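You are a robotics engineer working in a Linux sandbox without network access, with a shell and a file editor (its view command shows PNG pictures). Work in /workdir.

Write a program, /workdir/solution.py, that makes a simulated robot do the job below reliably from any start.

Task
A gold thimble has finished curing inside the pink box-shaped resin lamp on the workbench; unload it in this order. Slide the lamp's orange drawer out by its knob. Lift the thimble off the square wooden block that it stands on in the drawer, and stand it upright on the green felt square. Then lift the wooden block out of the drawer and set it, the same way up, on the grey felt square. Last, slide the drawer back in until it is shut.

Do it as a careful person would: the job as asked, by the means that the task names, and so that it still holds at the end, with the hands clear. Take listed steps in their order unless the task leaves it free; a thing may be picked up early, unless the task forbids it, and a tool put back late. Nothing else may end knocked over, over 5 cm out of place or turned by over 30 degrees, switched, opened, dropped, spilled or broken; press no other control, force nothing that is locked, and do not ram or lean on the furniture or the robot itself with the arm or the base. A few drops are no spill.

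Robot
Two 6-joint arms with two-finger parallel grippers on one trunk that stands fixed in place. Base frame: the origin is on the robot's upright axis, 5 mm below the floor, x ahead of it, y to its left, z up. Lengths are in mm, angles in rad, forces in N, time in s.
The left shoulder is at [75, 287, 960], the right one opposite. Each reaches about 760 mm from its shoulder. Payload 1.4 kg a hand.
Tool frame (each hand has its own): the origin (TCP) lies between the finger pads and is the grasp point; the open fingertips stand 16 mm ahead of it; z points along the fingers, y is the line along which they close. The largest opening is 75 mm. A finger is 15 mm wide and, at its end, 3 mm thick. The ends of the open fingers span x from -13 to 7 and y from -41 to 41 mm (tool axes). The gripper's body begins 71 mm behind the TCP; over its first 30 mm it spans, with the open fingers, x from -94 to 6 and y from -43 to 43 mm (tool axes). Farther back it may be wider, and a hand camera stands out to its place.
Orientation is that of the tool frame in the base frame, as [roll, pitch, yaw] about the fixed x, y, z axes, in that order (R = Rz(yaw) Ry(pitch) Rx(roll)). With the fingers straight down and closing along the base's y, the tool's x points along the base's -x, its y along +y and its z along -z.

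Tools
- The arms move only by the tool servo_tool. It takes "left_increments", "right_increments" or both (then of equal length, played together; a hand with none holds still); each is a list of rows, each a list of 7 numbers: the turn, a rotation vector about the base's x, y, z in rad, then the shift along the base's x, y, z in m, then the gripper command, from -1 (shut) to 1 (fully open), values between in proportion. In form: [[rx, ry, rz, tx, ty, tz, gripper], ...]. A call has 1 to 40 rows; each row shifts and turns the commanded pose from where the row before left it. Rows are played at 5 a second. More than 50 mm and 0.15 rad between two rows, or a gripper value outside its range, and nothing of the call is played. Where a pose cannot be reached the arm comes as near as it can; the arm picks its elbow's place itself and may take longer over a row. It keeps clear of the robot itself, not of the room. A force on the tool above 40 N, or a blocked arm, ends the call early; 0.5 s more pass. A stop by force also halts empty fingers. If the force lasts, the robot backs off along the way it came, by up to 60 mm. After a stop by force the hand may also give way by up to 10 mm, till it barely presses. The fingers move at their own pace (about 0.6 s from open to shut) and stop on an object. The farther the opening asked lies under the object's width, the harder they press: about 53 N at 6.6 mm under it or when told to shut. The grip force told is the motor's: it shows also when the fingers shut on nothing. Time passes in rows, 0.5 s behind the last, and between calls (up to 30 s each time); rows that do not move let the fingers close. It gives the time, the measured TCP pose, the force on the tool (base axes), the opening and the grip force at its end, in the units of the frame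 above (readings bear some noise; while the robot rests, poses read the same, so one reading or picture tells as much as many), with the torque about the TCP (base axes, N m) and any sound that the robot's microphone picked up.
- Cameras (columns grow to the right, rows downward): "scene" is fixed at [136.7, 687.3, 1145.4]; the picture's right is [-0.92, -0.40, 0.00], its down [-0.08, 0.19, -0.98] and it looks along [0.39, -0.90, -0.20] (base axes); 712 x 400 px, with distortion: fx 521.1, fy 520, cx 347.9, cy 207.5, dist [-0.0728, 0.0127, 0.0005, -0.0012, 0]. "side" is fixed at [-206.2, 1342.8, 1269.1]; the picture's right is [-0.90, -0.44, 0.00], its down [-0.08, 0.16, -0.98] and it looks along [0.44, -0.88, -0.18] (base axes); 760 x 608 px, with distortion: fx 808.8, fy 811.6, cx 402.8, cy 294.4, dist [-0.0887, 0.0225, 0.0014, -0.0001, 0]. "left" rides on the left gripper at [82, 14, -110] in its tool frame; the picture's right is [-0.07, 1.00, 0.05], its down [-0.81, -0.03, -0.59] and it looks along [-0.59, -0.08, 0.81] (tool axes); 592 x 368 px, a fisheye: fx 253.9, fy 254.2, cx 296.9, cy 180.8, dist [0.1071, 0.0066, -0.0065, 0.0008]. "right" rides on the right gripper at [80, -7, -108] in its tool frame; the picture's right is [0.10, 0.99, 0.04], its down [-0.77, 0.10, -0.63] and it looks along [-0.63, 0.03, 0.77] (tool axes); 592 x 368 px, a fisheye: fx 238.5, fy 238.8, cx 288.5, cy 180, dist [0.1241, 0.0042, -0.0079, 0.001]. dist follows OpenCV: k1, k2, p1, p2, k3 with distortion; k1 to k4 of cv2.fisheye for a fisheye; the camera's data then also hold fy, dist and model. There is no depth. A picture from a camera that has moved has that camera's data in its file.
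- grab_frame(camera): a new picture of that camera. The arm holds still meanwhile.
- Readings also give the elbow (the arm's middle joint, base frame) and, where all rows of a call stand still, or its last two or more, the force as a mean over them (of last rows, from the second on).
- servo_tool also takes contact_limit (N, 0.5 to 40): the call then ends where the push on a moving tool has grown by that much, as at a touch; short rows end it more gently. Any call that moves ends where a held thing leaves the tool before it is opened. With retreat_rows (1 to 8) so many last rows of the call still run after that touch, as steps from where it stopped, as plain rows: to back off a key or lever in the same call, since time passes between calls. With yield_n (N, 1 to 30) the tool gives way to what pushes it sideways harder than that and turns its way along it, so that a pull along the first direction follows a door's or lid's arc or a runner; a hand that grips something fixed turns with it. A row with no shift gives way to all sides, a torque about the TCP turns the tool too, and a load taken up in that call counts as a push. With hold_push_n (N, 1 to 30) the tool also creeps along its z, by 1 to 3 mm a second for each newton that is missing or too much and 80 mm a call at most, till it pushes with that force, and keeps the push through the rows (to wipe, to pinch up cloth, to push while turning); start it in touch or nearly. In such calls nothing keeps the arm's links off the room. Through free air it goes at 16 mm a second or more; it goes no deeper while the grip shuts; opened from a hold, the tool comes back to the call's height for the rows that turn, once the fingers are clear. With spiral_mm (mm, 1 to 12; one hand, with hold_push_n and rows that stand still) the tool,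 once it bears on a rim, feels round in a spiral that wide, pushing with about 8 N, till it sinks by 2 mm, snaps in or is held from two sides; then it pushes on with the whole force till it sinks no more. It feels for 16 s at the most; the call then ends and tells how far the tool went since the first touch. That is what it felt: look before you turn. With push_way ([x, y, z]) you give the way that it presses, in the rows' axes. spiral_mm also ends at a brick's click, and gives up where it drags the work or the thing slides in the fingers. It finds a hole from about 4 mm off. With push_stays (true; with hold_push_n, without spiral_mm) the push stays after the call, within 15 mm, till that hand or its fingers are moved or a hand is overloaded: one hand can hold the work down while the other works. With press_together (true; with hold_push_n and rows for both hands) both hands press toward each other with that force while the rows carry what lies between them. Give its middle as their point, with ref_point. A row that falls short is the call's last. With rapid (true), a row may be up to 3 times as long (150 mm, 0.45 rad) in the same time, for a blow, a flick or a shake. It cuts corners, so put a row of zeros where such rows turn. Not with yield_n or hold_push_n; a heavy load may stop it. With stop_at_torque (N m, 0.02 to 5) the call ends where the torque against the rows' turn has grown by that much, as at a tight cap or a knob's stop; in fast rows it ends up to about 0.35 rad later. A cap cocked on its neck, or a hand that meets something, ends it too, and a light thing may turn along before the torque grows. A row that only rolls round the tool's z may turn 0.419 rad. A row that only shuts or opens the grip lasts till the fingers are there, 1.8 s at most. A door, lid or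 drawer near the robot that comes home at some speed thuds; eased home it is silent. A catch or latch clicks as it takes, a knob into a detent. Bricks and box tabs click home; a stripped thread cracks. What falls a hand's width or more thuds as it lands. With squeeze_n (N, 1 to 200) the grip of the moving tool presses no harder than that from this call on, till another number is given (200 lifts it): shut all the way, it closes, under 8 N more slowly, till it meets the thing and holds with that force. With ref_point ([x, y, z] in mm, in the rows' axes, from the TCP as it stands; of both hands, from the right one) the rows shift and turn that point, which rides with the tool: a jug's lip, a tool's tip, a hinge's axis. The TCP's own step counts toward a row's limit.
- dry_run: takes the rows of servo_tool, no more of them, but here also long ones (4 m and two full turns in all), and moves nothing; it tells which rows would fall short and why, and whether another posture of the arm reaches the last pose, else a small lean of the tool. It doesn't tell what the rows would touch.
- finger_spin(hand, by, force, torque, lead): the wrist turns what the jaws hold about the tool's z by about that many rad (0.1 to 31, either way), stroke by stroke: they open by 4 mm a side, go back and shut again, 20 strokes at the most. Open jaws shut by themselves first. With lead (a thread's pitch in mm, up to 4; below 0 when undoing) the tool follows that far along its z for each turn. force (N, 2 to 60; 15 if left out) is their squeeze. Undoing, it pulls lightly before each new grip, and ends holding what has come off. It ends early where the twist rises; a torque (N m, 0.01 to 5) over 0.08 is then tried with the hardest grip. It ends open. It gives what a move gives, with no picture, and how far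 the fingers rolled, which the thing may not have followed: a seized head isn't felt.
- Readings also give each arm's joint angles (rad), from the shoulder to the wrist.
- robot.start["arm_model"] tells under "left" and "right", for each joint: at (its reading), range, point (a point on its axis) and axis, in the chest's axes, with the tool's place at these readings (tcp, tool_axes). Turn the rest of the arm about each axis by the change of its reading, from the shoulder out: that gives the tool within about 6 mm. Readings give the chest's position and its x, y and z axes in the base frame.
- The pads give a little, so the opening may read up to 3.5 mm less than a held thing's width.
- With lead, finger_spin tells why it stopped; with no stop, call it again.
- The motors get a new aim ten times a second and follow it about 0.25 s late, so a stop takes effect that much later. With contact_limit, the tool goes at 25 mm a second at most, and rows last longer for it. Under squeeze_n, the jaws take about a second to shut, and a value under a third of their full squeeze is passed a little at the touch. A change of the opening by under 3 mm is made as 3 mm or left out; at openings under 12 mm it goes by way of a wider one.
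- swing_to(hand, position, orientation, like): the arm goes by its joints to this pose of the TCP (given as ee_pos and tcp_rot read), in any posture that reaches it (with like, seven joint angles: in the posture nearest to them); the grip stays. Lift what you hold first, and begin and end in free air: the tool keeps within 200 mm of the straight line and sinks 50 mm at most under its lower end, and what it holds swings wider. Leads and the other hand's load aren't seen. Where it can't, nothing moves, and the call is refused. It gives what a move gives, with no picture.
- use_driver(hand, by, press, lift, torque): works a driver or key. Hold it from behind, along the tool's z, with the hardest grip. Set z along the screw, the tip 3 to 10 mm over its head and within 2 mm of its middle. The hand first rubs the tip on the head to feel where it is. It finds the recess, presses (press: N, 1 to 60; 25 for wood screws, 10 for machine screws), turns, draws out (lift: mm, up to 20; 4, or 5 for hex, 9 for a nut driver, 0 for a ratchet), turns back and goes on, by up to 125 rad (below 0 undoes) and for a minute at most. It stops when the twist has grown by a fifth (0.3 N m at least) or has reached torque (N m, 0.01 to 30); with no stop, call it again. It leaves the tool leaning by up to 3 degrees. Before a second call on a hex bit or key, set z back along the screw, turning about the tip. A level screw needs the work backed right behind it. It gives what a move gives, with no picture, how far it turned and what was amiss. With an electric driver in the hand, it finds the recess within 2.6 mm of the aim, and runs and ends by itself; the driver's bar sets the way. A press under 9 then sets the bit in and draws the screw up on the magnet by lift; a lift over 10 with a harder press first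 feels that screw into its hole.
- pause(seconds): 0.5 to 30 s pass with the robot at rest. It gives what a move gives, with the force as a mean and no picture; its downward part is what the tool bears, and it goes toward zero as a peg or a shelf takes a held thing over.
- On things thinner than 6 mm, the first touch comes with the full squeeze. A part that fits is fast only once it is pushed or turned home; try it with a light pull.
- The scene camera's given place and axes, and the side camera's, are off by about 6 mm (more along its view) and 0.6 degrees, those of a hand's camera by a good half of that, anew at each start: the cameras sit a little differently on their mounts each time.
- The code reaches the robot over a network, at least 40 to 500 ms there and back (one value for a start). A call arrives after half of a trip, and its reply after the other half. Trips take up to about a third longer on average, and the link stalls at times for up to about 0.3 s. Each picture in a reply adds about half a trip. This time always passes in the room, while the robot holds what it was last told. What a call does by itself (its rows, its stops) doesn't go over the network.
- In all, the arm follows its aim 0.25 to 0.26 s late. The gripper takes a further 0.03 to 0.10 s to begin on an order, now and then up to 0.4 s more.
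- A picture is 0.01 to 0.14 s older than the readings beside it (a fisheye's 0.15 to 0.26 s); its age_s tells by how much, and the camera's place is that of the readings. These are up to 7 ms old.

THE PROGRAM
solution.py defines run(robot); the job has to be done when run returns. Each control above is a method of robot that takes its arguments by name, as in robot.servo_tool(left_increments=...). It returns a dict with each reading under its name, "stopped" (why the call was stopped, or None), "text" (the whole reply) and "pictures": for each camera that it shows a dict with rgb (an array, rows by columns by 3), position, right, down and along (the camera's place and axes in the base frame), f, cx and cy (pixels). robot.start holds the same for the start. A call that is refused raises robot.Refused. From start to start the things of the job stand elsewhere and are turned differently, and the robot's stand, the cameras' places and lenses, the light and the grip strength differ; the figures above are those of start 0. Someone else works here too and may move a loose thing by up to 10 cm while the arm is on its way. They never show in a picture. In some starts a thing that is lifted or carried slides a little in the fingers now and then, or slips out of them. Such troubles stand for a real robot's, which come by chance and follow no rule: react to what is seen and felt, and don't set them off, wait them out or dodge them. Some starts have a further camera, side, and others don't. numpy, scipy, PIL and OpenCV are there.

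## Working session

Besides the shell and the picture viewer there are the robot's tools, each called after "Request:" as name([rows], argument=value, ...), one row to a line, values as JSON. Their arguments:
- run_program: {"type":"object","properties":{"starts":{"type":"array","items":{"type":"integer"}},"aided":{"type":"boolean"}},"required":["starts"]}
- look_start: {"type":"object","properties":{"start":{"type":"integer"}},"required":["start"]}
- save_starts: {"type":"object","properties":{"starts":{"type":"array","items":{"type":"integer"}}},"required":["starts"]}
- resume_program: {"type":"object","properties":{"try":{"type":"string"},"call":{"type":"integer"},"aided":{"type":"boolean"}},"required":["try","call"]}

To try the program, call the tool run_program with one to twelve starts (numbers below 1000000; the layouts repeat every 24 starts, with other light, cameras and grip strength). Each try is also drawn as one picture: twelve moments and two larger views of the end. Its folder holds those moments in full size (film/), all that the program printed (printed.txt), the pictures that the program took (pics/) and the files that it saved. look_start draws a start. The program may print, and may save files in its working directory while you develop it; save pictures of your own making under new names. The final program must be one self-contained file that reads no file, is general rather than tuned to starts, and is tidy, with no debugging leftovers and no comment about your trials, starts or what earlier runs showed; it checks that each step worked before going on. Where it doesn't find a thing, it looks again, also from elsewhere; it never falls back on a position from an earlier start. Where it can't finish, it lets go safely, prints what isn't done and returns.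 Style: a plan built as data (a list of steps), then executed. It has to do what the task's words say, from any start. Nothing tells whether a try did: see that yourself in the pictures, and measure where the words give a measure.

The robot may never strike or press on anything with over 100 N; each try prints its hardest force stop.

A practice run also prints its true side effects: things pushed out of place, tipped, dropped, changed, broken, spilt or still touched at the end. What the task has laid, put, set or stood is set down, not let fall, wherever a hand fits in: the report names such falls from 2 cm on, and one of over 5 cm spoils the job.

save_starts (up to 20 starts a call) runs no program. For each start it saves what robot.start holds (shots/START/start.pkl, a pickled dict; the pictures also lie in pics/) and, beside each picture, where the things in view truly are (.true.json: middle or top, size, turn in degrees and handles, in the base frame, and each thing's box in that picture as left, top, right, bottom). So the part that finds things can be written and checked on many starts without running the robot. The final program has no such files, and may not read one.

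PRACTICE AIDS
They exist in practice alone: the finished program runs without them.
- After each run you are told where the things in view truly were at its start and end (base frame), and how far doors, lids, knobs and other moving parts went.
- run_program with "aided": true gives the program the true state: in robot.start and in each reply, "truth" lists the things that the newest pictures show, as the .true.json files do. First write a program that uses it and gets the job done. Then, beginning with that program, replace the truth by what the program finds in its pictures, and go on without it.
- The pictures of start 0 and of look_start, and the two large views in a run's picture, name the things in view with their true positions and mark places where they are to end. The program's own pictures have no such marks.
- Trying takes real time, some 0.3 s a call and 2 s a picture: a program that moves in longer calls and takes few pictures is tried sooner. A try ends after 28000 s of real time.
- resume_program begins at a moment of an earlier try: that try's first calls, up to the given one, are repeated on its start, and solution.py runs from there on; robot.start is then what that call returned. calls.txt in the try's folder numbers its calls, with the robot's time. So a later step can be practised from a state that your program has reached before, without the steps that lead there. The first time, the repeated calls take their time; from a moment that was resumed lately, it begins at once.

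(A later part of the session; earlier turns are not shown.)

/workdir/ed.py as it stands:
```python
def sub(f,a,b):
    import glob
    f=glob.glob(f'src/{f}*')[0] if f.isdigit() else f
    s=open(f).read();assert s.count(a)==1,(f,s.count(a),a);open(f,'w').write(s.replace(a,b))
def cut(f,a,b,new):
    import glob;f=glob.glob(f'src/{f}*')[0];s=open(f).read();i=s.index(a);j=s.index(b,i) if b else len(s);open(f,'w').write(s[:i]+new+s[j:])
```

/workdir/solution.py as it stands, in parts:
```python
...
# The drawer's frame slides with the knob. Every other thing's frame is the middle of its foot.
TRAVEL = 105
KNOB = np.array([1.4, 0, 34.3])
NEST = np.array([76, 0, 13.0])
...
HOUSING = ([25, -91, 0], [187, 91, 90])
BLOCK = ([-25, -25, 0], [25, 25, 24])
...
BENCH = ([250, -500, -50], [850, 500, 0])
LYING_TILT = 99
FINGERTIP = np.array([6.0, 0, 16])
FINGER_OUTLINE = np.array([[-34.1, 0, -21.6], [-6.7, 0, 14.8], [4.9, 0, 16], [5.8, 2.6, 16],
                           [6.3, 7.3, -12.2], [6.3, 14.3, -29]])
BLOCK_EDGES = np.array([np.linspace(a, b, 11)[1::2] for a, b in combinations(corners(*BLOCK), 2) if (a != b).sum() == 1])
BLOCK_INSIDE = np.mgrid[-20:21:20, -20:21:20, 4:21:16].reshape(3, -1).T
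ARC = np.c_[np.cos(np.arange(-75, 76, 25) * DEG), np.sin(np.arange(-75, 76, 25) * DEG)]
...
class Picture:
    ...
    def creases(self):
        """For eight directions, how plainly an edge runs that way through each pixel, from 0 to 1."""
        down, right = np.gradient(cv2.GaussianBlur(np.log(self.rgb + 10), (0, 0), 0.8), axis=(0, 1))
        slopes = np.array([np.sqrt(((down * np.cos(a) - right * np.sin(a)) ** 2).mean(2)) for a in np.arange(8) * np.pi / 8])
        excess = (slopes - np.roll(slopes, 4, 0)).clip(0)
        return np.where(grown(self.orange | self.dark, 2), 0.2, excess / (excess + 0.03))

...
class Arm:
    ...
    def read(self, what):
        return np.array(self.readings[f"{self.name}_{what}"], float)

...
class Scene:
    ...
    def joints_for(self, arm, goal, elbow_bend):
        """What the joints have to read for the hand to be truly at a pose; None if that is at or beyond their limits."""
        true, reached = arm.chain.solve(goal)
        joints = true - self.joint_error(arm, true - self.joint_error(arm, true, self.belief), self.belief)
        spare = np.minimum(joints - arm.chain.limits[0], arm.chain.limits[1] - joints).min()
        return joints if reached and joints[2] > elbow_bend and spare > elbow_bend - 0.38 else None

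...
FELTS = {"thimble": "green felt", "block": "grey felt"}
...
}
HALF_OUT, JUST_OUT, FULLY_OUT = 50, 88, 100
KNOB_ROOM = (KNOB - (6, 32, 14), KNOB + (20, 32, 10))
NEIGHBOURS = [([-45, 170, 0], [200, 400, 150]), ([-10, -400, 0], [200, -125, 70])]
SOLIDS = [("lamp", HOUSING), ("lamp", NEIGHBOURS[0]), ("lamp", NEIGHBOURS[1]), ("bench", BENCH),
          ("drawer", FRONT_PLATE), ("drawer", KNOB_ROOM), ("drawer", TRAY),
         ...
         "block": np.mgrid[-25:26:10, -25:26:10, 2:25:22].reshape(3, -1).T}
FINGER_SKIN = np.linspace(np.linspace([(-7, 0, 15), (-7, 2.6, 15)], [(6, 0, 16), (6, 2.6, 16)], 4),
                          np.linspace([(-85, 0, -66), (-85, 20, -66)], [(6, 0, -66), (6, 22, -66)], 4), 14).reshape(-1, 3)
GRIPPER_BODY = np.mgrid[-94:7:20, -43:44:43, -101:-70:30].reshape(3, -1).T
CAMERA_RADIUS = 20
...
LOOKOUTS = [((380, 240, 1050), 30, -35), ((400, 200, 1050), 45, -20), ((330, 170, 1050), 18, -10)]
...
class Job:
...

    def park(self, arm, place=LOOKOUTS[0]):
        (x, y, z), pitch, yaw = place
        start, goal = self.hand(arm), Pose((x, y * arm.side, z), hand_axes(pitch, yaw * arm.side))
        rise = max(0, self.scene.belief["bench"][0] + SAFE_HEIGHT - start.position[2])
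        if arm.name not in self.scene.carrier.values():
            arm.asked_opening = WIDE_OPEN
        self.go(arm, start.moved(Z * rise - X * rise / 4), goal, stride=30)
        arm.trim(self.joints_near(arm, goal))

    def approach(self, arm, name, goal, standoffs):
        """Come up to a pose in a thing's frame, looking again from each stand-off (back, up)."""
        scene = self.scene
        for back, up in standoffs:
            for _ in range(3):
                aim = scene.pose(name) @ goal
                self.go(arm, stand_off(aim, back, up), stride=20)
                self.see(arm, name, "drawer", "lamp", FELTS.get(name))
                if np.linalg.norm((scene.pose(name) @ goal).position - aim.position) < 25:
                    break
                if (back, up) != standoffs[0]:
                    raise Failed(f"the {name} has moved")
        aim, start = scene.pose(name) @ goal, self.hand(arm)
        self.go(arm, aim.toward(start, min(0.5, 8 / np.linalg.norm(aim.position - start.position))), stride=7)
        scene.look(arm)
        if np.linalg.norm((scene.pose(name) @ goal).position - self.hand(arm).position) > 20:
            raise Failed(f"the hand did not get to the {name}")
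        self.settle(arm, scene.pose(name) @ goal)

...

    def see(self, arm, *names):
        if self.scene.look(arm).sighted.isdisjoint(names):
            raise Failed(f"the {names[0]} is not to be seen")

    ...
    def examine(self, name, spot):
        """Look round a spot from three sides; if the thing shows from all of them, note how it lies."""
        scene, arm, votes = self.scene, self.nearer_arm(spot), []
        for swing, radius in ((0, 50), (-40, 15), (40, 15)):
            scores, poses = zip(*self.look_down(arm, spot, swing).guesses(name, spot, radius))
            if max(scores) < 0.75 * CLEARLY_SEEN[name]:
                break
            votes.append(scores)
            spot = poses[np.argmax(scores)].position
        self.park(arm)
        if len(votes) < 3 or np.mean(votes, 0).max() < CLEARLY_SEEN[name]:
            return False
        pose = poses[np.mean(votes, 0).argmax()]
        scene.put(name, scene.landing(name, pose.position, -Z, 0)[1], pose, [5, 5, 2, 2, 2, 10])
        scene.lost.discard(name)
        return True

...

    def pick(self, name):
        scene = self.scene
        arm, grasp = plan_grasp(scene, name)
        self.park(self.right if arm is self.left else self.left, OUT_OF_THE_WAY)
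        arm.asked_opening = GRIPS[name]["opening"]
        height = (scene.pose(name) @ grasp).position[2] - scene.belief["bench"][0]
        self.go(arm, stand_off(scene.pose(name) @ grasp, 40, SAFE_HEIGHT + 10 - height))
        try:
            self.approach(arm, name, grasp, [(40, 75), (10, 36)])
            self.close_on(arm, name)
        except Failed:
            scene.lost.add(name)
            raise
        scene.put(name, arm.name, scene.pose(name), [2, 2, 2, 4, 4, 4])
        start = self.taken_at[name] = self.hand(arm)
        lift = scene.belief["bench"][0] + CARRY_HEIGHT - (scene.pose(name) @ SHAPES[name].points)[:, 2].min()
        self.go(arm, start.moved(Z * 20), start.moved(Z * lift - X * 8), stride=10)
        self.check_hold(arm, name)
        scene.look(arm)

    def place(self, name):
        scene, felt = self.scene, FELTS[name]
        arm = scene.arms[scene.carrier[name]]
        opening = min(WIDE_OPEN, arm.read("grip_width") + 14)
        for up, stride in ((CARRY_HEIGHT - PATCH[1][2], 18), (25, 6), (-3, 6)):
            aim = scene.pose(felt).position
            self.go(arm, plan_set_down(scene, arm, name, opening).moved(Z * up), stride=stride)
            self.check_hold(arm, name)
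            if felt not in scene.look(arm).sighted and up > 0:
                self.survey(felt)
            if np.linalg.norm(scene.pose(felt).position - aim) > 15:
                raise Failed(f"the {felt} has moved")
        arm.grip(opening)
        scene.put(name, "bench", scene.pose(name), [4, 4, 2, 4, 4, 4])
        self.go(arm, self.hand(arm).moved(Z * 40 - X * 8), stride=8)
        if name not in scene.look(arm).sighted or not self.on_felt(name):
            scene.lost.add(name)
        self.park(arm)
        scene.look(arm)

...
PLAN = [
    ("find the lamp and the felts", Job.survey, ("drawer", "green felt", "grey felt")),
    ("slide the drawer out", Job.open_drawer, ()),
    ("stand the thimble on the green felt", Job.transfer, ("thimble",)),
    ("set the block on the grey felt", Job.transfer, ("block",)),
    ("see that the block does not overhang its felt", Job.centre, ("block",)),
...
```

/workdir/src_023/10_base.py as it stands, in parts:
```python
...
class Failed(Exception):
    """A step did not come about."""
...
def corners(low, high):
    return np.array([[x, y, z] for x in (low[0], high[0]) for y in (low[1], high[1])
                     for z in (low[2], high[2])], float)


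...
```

```bash
cd /workdir && python - <<'E'
from ed import sub,cut
s=open('src/10_base.py').read()
if not s.startswith('"""'):
    open('src/10_base.py','w').write('''"""Unload the resin lamp: drawer out, thimble onto the green felt, block onto the grey felt, drawer shut.

The hands' cameras guide every move: one Kalman filter lays models of the things on their outlines in the pictures,
and so learns both where the things are and how far each hand is off its readings. The lamp stands loose, so the left
hand steadies it while the right one works the drawer. The steps are listed in PLAN, at the end of this file.
"""

'''+s)
sub('15','''BLOCK_EDGES = np.array([np.linspace(a, b, 11)[1::2] for a, b in combinations(corners(*BLOCK), 2) if (a != b).sum() == 1])''',
'''BLOCK_EDGES = np.array([np.linspace(a, b, 11)[1::2] for a, b in combinations(corners(*BLOCK), 2)
                        if (a != b).sum() == 1])''')
sub('20','''        slopes = np.array([np.sqrt(((down * np.cos(a) - right * np.sin(a)) ** 2).mean(2)) for a in np.arange(8) * np.pi / 8])''',
'''        slopes = np.array([np.sqrt(((down * np.cos(angle) - right * np.sin(angle)) ** 2).mean(2))
                           for angle in np.arange(8) * np.pi / 8])''')
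sub('40','"""What the joints have to read for the hand to be truly at a pose; None if that is at or beyond their limits."""','"""What the joints have to read for the hand to be truly at a pose; None if that is too near their limits."""')
sub('50','''FINGER_SKIN = np.linspace(np.linspace([(-7, 0, 15), (-7, 2.6, 15)], [(6, 0, 16), (6, 2.6, 16)], 4),
                          np.linspace([(-85, 0, -66), (-85, 20, -66)], [(6, 0, -66), (6, 22, -66)], 4), 14).reshape(-1, 3)
''','''FINGER_END = np.linspace([(-7, 0, 15), (-7, 2.6, 15)], [(6, 0, 16), (6, 2.6, 16)], 4)
FINGER_ROOT = np.linspace([(-85, 0, -66), (-85, 20, -66)], [(6, 0, -66), (6, 22, -66)], 4)
FINGER_SKIN = np.linspace(FINGER_END, FINGER_ROOT, 14).reshape(-1, 3)
''')
sub('50','''HALF_OUT, JUST_OUT, FULLY_OUT = 50, 88, 100
KNOB_ROOM''','''HALF_OUT, JUST_OUT, FULLY_OUT = 50, 88, 100
# Boxes to keep out of, each with the frame that it is given in, and the points that have to keep out of them.
KNOB_ROOM''')
sub('50','''NEIGHBOURS = [([-45, 170, 0], [200, 400, 150]), ([-10, -400, 0], [200, -125, 70])]
SOLIDS = [("lamp", HOUSING), ("lamp", NEIGHBOURS[0]), ("lamp", NEIGHBOURS[1]),''','''LEFT_OF_LAMP, RIGHT_OF_LAMP = ([-45, 170, 0], [200, 400, 150]), ([-10, -400, 0], [200, -125, 70])
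SOLIDS = [("lamp", HOUSING), ("lamp", LEFT_OF_LAMP), ("lamp", RIGHT_OF_LAMP),''')
sub('60','''                self.see(arm, name, "drawer", "lamp", FELTS.get(name))
''','''                self.see(arm, name, "drawer", "lamp", FELTS.get(name))
                if name in FELTS and name not in scene.found:
                    raise Failed(f"the {name} has not been seen yet")
''')
sub('60','''        scene.lost.discard(name)
''','''        scene.found.add(name)
        scene.lost.discard(name)
''')
sub('60','''    def see(self, arm, *names):
''','''    def see(self, arm, *names):
        """Take a picture, which has to show at least one of these things."""
''')
sub('60','''    def pick(self, name):
''','''    def pick(self, name):
        """Grasp a thing and lift it above the drawer's front."""
''')
sub('60','''    def place(self, name):
''','''    def place(self, name):
        """Carry the held thing to its felt, set it down there and draw the hand back."""
''')
sub('60','''    def park(self, arm, place=LOOKOUTS[0]):
''','''    def park(self, arm, place=LOOKOUTS[0]):
        """Raise a hand clear of everything and take it to one of its waiting places."""
''')
sub('15','TRAVEL = 105\n','')
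sub('15','LYING_TILT = 99\n','LYING_TILT = 99    # degrees from upright, of the tapered thimble on its side\n')
E
./build.sh; python -m pyflakes solution.py 2>&1 | head; python - <<'E'
import re,ast
s=open('/workdir/solution.py').read()
names=set(re.findall(r'^(?:def|class) (\w+)',s,re.M))|set(re.findall(r'^    def (\w+)',s,re.M))|set(re.findall(r'\b([A-Z_]{3,})\b',s))
print([n for n in names if len(re.findall(r'\b'+n+r'\b',s))<2]);print(max(map(len,s.split('\n'))))
print(re.findall(r'\n\n\n\n',s))
E
cp -r src src_025
```

```text
1343 solution.py
python3.13: No module named pyflakes
['run', 'CC_STAT_AREA', 'MORPH_ELLIPSE', 'RETR_LIST', 'CHAIN_APPROX_NONE', '__getitem__', '__matmul__', 'RETR_EXTERNAL']
120
[]
```

Request:
run_program(starts=[1013,1015,1016,1017,1020,1024])

```text
start 1013: the program ran to its end; ended at 203 s after 143 calls; force stops 0; side effects: none; picture: runs/025_start1013/film.png
truly, at the start (base frame, mm): resin lamp tray middle [728.0, 92.0, 873.0], slid to 0.0 (shut 0.0, open 105.0); felt patch middle [485.0, -178.0, 857.0], turned 113.0 degrees; felt patch middle [466.0, 180.0, 857.0], turned -18.0 degrees; resin pendant middle [440.0, 86.0, 858.0], turned -65.0 degrees; resin pendant middle [464.0, 25.0, 858.0], turned -98.0 degrees; felt flower middle [444.0, 279.0, 857.0], turned -80.0 degrees; wooden tag middle [402.0, 387.0, 857.0], turned -29.0 degrees; tape cassette middle [563.0, -256.0, 862.0], turned -30.0 degrees; chipboard tag middle [487.0, -355.0, 856.0], turned -84.0 degrees; glue gun dock power switch middle [642.0, 273.0, 879.0], turned to -10.0 degrees (shut -10.0, open 10.0)
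truly, at the end (base frame, mm): resin lamp tray middle [732.0, 93.0, 873.0], slid to 0.0 (shut 0.0, open 105.0); thimble middle [487.0, -180.0, 871.0], turned -113.0 degrees; felt patch middle [485.0, -178.0, 857.0], turned 113.0 degrees; printing block middle [466.0, 183.0, 872.0], turned -107.0 degrees; felt patch middle [466.0, 180.0, 857.0], turned -18.0 degrees; felt flower middle [444.0, 279.0, 857.0], turned -80.0 degrees; wooden tag middle [402.0, 387.0, 857.0], turned -29.0 degrees; resin pendant middle [440.0, 86.0, 858.0], turned -65.0 degrees; chipboard tag middle [487.0, -355.0, 856.0], turned -84.0 degrees; tape cassette middle [563.0, -256.0, 862.0], turned -30.0 degrees; resin pendant middle [464.0, 25.0, 858.0], turned -98.0 degrees; glue gun dock power switch middle [642.0, 273.0, 879.0], turned to -10.0 degrees (shut -10.0, open 10.0); rubber stamp middle [629.0, -330.0, 889.0], turned -90.0 degrees; glue gun trigger middle [689.0, 309.0, 954.0], slid to -0.0 (shut 0.0, open 9.0); glue gun middle [713.0, 311.0, 943.0], turned -83.0 degrees; glue gun dock middle [684.0, 308.0, 874.0], turned -83.0 degrees
truly, parts that move: resin lamp tray slides from 0 (shut) to 105 (open) mm: 0 at the start, 0 to 98.9 on the way, 0 at the end; glue gun dock power switch turns from -10 (shut) to 10 (open) degrees: -10 at the start, -10 to -10 on the way, -10 at the end; glue gun trigger slides from 0 (shut) to 9 (open) mm: -0 at the start, -0 to -0 on the way, -0 at the end; resin lamp start key slides from 0 (shut) to 3 (open) mm: -0 at the start, -0 to -0 on the way, -0 at the end; label printer print key slides from 0 (shut) to 3 (open) mm: -0 at the start, -0 to -0 on the way, -0 at the end; label printer text key slides from 0 (shut) to 3 (open) mm: -0 at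 the start, -0 to -0 on the way, -0 at the end; label printer lid turns from 0 (shut) to 100 (open) degrees: -0 at the start, -0 to -0 on the way, -0 at the end
Done: find the lamp and the felts
Done: slide the drawer out
Done: stand the thimble on the green felt
Done: set the block on the grey felt
Done: see that the block does not overhang its felt
Done: slide the drawer shut
Done: see that the thimble still stands on its felt
Done: see that the block is still on its felt

start 1015: the program ran to its end; ended at 175 s after 141 calls; force stops 0; side effects: none; picture: runs/025_start1015/film.png
truly, at the start (base frame, mm): resin lamp tray middle [724.0, 45.0, 873.0], slid to 0.0 (shut 0.0, open 105.0); felt patch middle [451.0, -162.0, 857.0], turned -108.0 degrees; printing block middle [730.0, 45.0, 879.0], turned -89.0 degrees; felt patch middle [508.0, 184.0, 857.0], turned 177.0 degrees; resin pendant middle [447.0, 65.0, 857.0], turned -125.0 degrees; felt flower middle [443.0, 260.0, 856.0], turned -88.0 degrees; resin pendant middle [460.0, -3.0, 857.0], turned -137.0 degrees; wooden tag middle [429.0, 304.0, 856.0], turned -83.0 degrees; tape cassette middle [587.0, -283.0, 862.0], turned -115.0 degrees; chipboard tag middle [463.0, -413.0, 855.0], turned -100.0 degrees; glue gun dock power switch middle [657.0, 234.0, 878.0], turned to -10.0 degrees (shut -10.0, open 10.0); label printer text key middle [692.0, -141.0, 905.0], slid to -0.0 (shut 0.0, open 3.0); label printer print key middle [693.0, -211.0, 905.0], slid to -0.0 (shut 0.0, open 3.0); rubber stamp middle [573.0, -428.0, 889.0], turned -141.0 degrees; glue gun trigger middle [707.0, 264.0, 953.0], slid to -0.0 (shut 0.0, open 9.0); resin lamp start key middle [721.0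, -6.0, 945.0], slid to -0.0 (shut 0.0, open 3.0)
truly, at the end (base frame, mm): resin lamp tray middle [725.0, 44.0, 873.0], slid to 0.0 (shut 0.0, open 105.0); thimble middle [451.0, -162.0, 871.0], turned -99.0 degrees; felt patch middle [451.0, -161.0, 857.0], turned -108.0 degrees; printing block middle [507.0, 184.0, 871.0], turned -105.0 degrees; felt patch middle [508.0, 184.0, 857.0], turned 177.0 degrees; felt flower middle [443.0, 260.0, 856.0], turned -88.0 degrees; wooden tag middle [429.0, 304.0, 856.0], turned -83.0 degrees; resin pendant middle [447.0, 65.0, 857.0], turned -125.0 degrees; chipboard tag middle [463.0, -413.0, 855.0], turned -100.0 degrees; tape cassette middle [587.0, -283.0, 862.0], turned -115.0 degrees; resin pendant middle [460.0, -3.0, 857.0], turned -137.0 degrees; rubber stamp middle [573.0, -428.0, 889.0], turned -141.0 degrees; glue gun dock power switch middle [657.0, 234.0, 878.0], turned to -10.0 degrees (shut -10.0, open 10.0); label printer print key middle [693.0, -211.0, 905.0], slid to -0.0 (shut 0.0, open 3.0); glue gun trigger middle [707.0, 264.0, 953.0], slid to -0.0 (shut 0.0, open 9.0); label printer text key middle [692.0, -141.0, 905.0], slid to -0.0 (shut 0.0, open 3.0)
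truly, parts that move: resin lamp tray slides from 0 (shut) to 105 (open) mm: 0 at the start, 0 to 102.5 on the way, 0 at the end; glue gun dock power switch turns from -10 (shut) to 10 (open) degrees: -10 at the start, -10 to -10 on the way, -10 at the end; label printer text key slides from 0 (shut) to 3 (open) mm: -0 at the start, -0 to -0 on the way, -0 at the end; label printer print key slides from 0 (shut) to 3 (open) mm: -0 at the start, -0 to -0 on the way, -0 at the end; glue gun trigger slides from 0 (shut) to 9 (open) mm: -0 at the start, -0 to -0 on the way, -0 at the end; resin lamp start key slides from 0 (shut) to 3 (open) mm: -0 at the start, -0 to -0 on the way, -0 at the end; embosser crank turns from 0 (shut) to 1080 (open) degrees: 0 at the start, 0 to 0 on the way, 0 at the end
Done: find the lamp and the felts
Done: slide the drawer out
Done: stand the thimble on the green felt
Done: set the block on the grey felt
Done: see that the block does not overhang its felt
Done: slide the drawer shut
Done: see that the thimble still stands on its felt
Done: see that the block is still on its felt

start 1016: the program ran to its end; ended at 214 s after 146 calls; force stops 0; side effects: none; picture: runs/025_start1016/film.png
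truly, at the start (base frame, mm): resin lamp tray middle [715.0, 20.0, 885.0], slid to 0.0 (shut 0.0, open 105.0); thimble middle [721.0, 20.0, 915.0], turned -84.0 degrees; felt patch middle [472.0, -150.0, 869.0], turned 79.0 degrees; printing block middle [721.0, 20.0, 891.0], turned -84.0 degrees; felt patch middle [510.0, 247.0, 869.0], turned -102.0 degrees; felt flower middle [414.0, 205.0, 869.0], turned -85.0 degrees; resin pendant middle [432.0, 21.0, 870.0], turned -111.0 degrees; resin pendant middle [448.0, -44.0, 870.0], turned -30.0 degrees; wooden tag middle [410.0, 363.0, 869.0], turned -86.0 degrees; glue gun dock power switch middle [631.0, 202.0, 891.0], turned to -10.0 degrees (shut -10.0, open 10.0); glue gun trigger middle [678.0, 237.0, 966.0], slid to -0.0 (shut 0.0, open 9.0); chipboard tag middle [493.0, -400.0, 868.0], turned -26.0 degrees; glue gun dock middle [673.0, 237.0, 886.0], turned -84.0 degrees; glue gun middle [702.0, 240.0, 955.0], turned -84.0 degrees; tape cassette middle [571.0, -368.0, 874.0], turned -116.0 degrees; leather patch middle [381.0, 568.0, 868.0], turned -84.0 degrees
truly, at the end (base frame, mm): resin lamp tray middle [715.0, 20.0, 885.0], slid to 0.0 (shut 0.0, open 105.0); thimble middle [471.0, -151.0, 884.0], turned -95.0 degrees; felt patch middle [472.0, -150.0, 869.0], turned 79.0 degrees; printing block middle [513.0, 246.0, 884.0], turned -96.0 degrees; felt patch middle [510.0, 247.0, 869.0], turned -102.0 degrees; felt flower middle [414.0, 205.0, 869.0], turned -85.0 degrees; wooden tag middle [410.0, 363.0, 869.0], turned -86.0 degrees; resin pendant middle [448.0, -44.0, 870.0], turned -30.0 degrees; chipboard tag middle [493.0, -400.0, 868.0], turned -26.0 degrees; resin pendant middle [432.0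, 21.0, 870.0], turned -111.0 degrees; tape cassette middle [571.0, -368.0, 874.0], turned -116.0 degrees; glue gun dock power switch middle [631.0, 202.0, 891.0], turned to -10.0 degrees (shut -10.0, open 10.0); glue gun trigger middle [678.0, 237.0, 966.0], slid to -0.0 (shut 0.0, open 9.0); glue gun middle [702.0, 240.0, 955.0], turned -84.0 degrees; glue gun dock middle [673.0, 237.0, 886.0], turned -84.0 degrees; label printer text key middle [700.0, -168.0, 918.0], slid to -0.0 (shut 0.0, open 3.0)
truly, parts that move: resin lamp tray slides from 0 (shut) to 105 (open) mm: 0 at the start, 0 to 105 on the way, 0 at the end; glue gun dock power switch turns from -10 (shut) to 10 (open) degrees: -10 at the start, -10 to -10 on the way, -10 at the end; glue gun trigger slides from 0 (shut) to 9 (open) mm: -0 at the start, -0 to -0 on the way, -0 at the end; embosser crank turns from 0 (shut) to 1080 (open) degrees: 0 at the start, 0 to 0 on the way, 0 at the end; label printer print key slides from 0 (shut) to 3 (open) mm: -0 at the start, -0 to -0 on the way, -0 at the end; resin lamp start key slides from 0 (shut) to 3 (open) mm: -0 at the start, -0 to -0 on the way, -0 at the end; label printer text key slides from 0 (shut) to 3 (open) mm: -0 at the start, -0 to -0 on the way, -0 at the end; embosser roller turns from 0 (shut) to 360 (open) degrees: 0 at the start, 0 to 0 on the way, 0 at the end
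Done: find the lamp and the felts
Done: slide the drawer out
Done: stand the thimble on the green felt
Done: set the block on the grey felt
Done: see that the block does not overhang its felt
Done: slide the drawer shut
Done: see that the thimble still stands on its felt
Done: see that the block is still on its felt

start 1017: the program ran to its end; ended at 210 s after 153 calls; force stops 0; side effects: none; picture: runs/025_start1017/film.png
truly, at the start (base frame, mm): resin lamp tray middle [715.0, -46.0, 887.0], slid to 0.0 (shut 0.0, open 105.0); felt patch middle [538.0, -86.0, 870.0], turned 142.0 degrees; printing block middle [721.0, -46.0, 893.0], turned -91.0 degrees; felt patch middle [438.0, 94.0, 870.0], turned 89.0 degrees; resin pendant middle [427.0, -86.0, 871.0], turned -37.0 degrees; wooden tag middle [460.0, 293.0, 870.0], turned -100.0 degrees; felt flower middle [441.0, 192.0, 870.0], turned -87.0 degrees; resin pendant middle [432.0, -13.0, 871.0], turned -128.0 degrees; tape cassette middle [515.0, -327.0, 876.0], turned -109.0 degrees; leather patch middle [455.0, 540.0, 870.0], turned -91.0 degrees; embosser crank middle [590.0, 527.0, 926.0], turned to 0.0 degrees (shut 0.0, open 1080.0); label printer text key middle [677.0, -230.0, 919.0], slid to -0.0 (shut 0.0, open 3.0); leather patch middle [457.0, 630.0, 870.0], turned -91.0 degrees; chipboard tag middle [461.0, -486.0, 869.0], turned -75.0 degrees; glue gun dock power switch middle [655.0, 146.0, 892.0], turned to -10.0 degrees (shut -10.0, open 10.0); resin lamp start key middle [710.0, -96.0, 959.0], slid to -0.0 (shut 0.0, open 3.0)
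truly, at the end (base frame, mm): resin lamp tray middle [717.0, -46.0, 887.0], slid to 0.0 (shut 0.0, open 105.0); thimble middle [533.0, -87.0, 885.0], turned -76.0 degrees; felt patch middle [538.0, -86.0, 870.0], turned 142.0 degrees; printing block middle [436.0, 92.0, 885.0], turned -43.0 degrees; felt patch middle [438.0, 95.0, 870.0], turned 89.0 degrees; felt flower middle [441.0, 192.0, 870.0], turned -87.0 degrees; wooden tag middle [460.0, 293.0, 870.0], turned -100.0 degrees; tape cassette middle [515.0, -327.0, 876.0], turned -109.0 degrees; resin pendant middle [427.0, -86.0, 871.0], turned -37.0 degrees; resin pendant middle [432.0, -13.0, 871.0], turned -128.0 degrees; chipboard tag middle [461.0, -486.0, 869.0], turned -75.0 degrees; label printer text key middle [677.0, -230.0, 919.0], slid to -0.0 (shut 0.0, open 3.0); label printer print key middle [675.0, -300.0, 919.0], slid to -0.0 (shut 0.0, open 3.0); glue gun dock power switch middle [655.0, 146.0, 892.0], turned to -10.0 degrees (shut -10.0, open 10.0); glue gun trigger middle [706.0, 174.0, 967.0], slid to -0.0 (shut 0.0, open 9.0); rubber stamp middle [640.0, -437.0, 903.0], turned -110.0 degrees
truly, parts that move: resin lamp tray slides from 0 (shut) to 105 (open) mm: 0 at the start, 0 to 104 on the way, 0 at the end; embosser crank turns from 0 (shut) to 1080 (open) degrees: 0 at the start, 0 to 0 on the way, 0 at the end; label printer text key slides from 0 (shut) to 3 (open) mm: -0 at the start, -0 to -0 on the way, -0 at the end; glue gun dock power switch turns from -10 (shut) to 10 (open) degrees: -10 at the start, -10 to -10 on the way, -10 at the end; resin lamp start key slides from 0 (shut) to 3 (open) mm: -0 at the start, -0 to -0 on the way, -0 at the end; glue gun trigger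 slides from 0 (shut) to 9 (open) mm: -0 at the start, -0 to -0 on the way, -0 at the end; label printer print key slides from 0 (shut) to 3 (open) mm: -0 at the start, -0 to -0 on the way, -0 at the end
Done: find the lamp and the felts
Done: slide the drawer out
Done: stand the thimble on the green felt
Done: set the block on the grey felt
Done: see that the block does not overhang its felt
Done: slide the drawer shut
Done: see that the thimble still stands on its felt
Done: see that the block is still on its felt

start 1020: the program ran to its end; ended at 274 s after 195 calls; force stops 0; side effects: none; picture: runs/025_start1020/film.png
truly, at the start (base frame, mm): resin lamp tray middle [752.0, -35.0, 879.0], slid to 0.0 (shut 0.0, open 105.0); thimble middle [757.0, -35.0, 907.0], turned -88.0 degrees; felt patch middle [559.0, -244.0, 862.0], turned -104.0 degrees; printing block middle [757.0, -35.0, 885.0], turned -88.0 degrees; felt patch middle [589.0, 60.0, 862.0], turned 138.0 degrees; resin pendant middle [475.0, -96.0, 863.0], turned -66.0 degrees; resin pendant middle [471.0, -15.0, 863.0], turned -66.0 degrees; felt flower middle [476.0, 177.0, 862.0], turned -93.0 degrees; wooden tag middle [494.0, 312.0, 862.0], turned -71.0 degrees; tape cassette middle [559.0, -384.0, 868.0], turned -52.0 degrees; chipboard tag middle [489.0, -459.0, 861.0], turned -96.0 degrees
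truly, at the end (base frame, mm): resin lamp tray middle [755.0, -36.0, 879.0], slid to 0.0 (shut 0.0, open 105.0); thimble middle [556.0, -245.0, 875.0], turned -106.0 degrees; felt patch middle [559.0, -245.0, 862.0], turned -104.0 degrees; printing block middle [585.0, 63.0, 877.0], turned -114.0 degrees; felt patch middle [589.0, 60.0, 862.0], turned 139.0 degrees; felt flower middle [476.0, 177.0, 862.0], turned -93.0 degrees; wooden tag middle [494.0, 312.0, 862.0], turned -71.0 degrees; resin pendant middle [475.0, -96.0, 863.0], turned -66.0 degrees; tape cassette middle [559.0, -384.0, 868.0], turned -52.0 degrees; resin pendant middle [471.0, -15.0, 863.0], turned -66.0 degrees; chipboard tag middle [489.0, -459.0, 861.0], turned -96.0 degrees; leather patch middle [459.0, 536.0, 862.0], turned -88.0 degrees; glue gun dock power switch middle [681.0, 152.0, 884.0], turned to -10.0 degrees (shut -10.0, open 10.0); rubber stamp middle [602.0, -470.0, 895.0], turned -144.0 degrees; glue gun trigger middle [730.0, 184.0, 959.0], slid to -0.0 (shut 0.0, open 9.0); label printer text key middle [723.0, -221.0, 911.0], slid to -0.0 (shut 0.0, open 3.0)
truly, parts that move: resin lamp tray slides from 0 (shut) to 105 (open) mm: 0 at the start, 0 to 104.8 on the way, 0 at the end; glue gun dock power switch turns from -10 (shut) to 10 (open) degrees: -10 at the start, -10 to -10 on the way, -10 at the end; glue gun trigger slides from 0 (shut) to 9 (open) mm: -0 at the start, -0 to -0 on the way, -0 at the end; embosser crank turns from 0 (shut) to 1080 (open) degrees: 0 at the start, 0 to 0 on the way, 0 at the end; label printer text key slides from 0 (shut) to 3 (open) mm: -0 at the start, -0 to -0 on the way, -0 at the end; resin lamp start key slides from 0 (shut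) to 3 (open) mm: -0 at the start, -0 to -0 on the way, -0 at the end; label printer print key slides from 0 (shut) to 3 (open) mm: -0 at the start, -0 to -0 on the way, -0 at the end
Done: find the lamp and the felts
Done: slide the drawer out
Done: stand the thimble on the green felt
Done: set the block on the grey felt
Done: see that the block does not overhang its felt
Done: slide the drawer shut
Done: see that the thimble still stands on its felt
Done: see that the block is still on its felt

start 1024: the program ran to its end; ended at 206 s after 159 calls; force stops 0; side effects: none; picture: runs/025_start1024/film.png
truly, at the start (base frame, mm): resin lamp tray middle [706.0, 6.0, 885.0], slid to 0.0 (shut 0.0, open 105.0); felt patch middle [546.0, -41.0, 869.0], turned 81.0 degrees; printing block middle [711.0, 6.0, 891.0], turned -86.0 degrees; felt patch middle [497.0, 235.0, 869.0], turned -18.0 degrees; felt flower middle [404.0, 201.0, 868.0], turned -80.0 degrees; wooden tag middle [399.0, 309.0, 868.0], turned -60.0 degrees; resin pendant middle [439.0, -56.0, 869.0], turned -101.0 degrees; resin pendant middle [429.0, 15.0, 869.0], turned -69.0 degrees; glue gun dock power switch middle [627.0, 190.0, 890.0], turned to -10.0 degrees (shut -10.0, open 10.0); glue gun trigger middle [675.0, 224.0, 965.0], slid to -0.0 (shut 0.0, open 9.0); chipboard tag middle [455.0, -422.0, 867.0], turned -80.0 degrees; tape cassette middle [524.0, -382.0, 874.0], turned -141.0 degrees; glue gun dock middle [670.0, 224.0, 886.0], turned -86.0 degrees; glue gun middle [700.0, 226.0, 955.0], turned -86.0 degrees; leather patch middle [388.0, 564.0, 868.0], turned -86.0 degrees
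truly, at the end (base frame, mm): resin lamp tray middle [706.0, 6.0, 885.0], slid to 0.0 (shut 0.0, open 105.0); thimble middle [539.0, -47.0, 883.0], turned -85.0 degrees; felt patch middle [545.0, -40.0, 869.0], turned 81.0 degrees; printing block middle [503.0, 236.0, 884.0], turned -99.0 degrees; felt patch middle [497.0, 235.0, 869.0], turned -18.0 degrees; felt flower middle [404.0, 201.0, 868.0], turned -80.0 degrees; wooden tag middle [399.0, 309.0, 868.0], turned -60.0 degrees; resin pendant middle [439.0, -56.0, 869.0], turned -101.0 degrees; chipboard tag middle [455.0, -422.0, 867.0], turned -80.0 degrees; tape cassette middle [524.0, -382.0, 874.0], turned -141.0 degrees; resin pendant middle [429.0, 15.0, 869.0], turned -69.0 degrees; glue gun dock power switch middle [627.0, 190.0, 890.0], turned to -10.0 degrees (shut -10.0, open 10.0); glue gun trigger middle [675.0, 224.0, 965.0], slid to -0.0 (shut 0.0, open 9.0); glue gun middle [700.0, 226.0, 955.0], turned -86.0 degrees; glue gun dock middle [670.0, 224.0, 886.0], turned -86.0 degrees; label printer text key middle [685.0, -181.0, 918.0], slid to -0.0 (shut 0.0, open 3.0)
truly, parts that move: resin lamp tray slides from 0 (shut) to 105 (open) mm: 0 at the start, 0 to 99.2 on the way, 0 at the end; glue gun dock power switch turns from -10 (shut) to 10 (open) degrees: -10 at the start, -10 to -10 on the way, -10 at the end; glue gun trigger slides from 0 (shut) to 9 (open) mm: -0 at the start, -0 to -0 on the way, -0 at the end; embosser crank turns from 0 (shut) to 1080 (open) degrees: 0 at the start, 0 to 0 on the way, 0 at the end; label printer print key slides from 0 (shut) to 3 (open) mm: -0 at the start, -0 to -0 on the way, -0 at the end; label printer text key slides from 0 (shut) to 3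 (open) mm: -0 at the start, -0 to -0 on the way, -0 at the end; resin lamp start key slides from 0 (shut) to 3 (open) mm: -0 at the start, -0 to -0 on the way, -0 at the end; embosser roller turns from 0 (shut) to 360 (open) degrees: 0 at the start, 0 to 0 on the way, 0 at the end
Done: find the lamp and the felts
Done: slide the drawer out
Done: stand the thimble on the green felt
Done: set the block on the grey felt
Done: see that the block does not overhang its felt
Done: slide the drawer shut
Done: see that the thimble still stands on its felt
Done: see that the block is still on its felt
```

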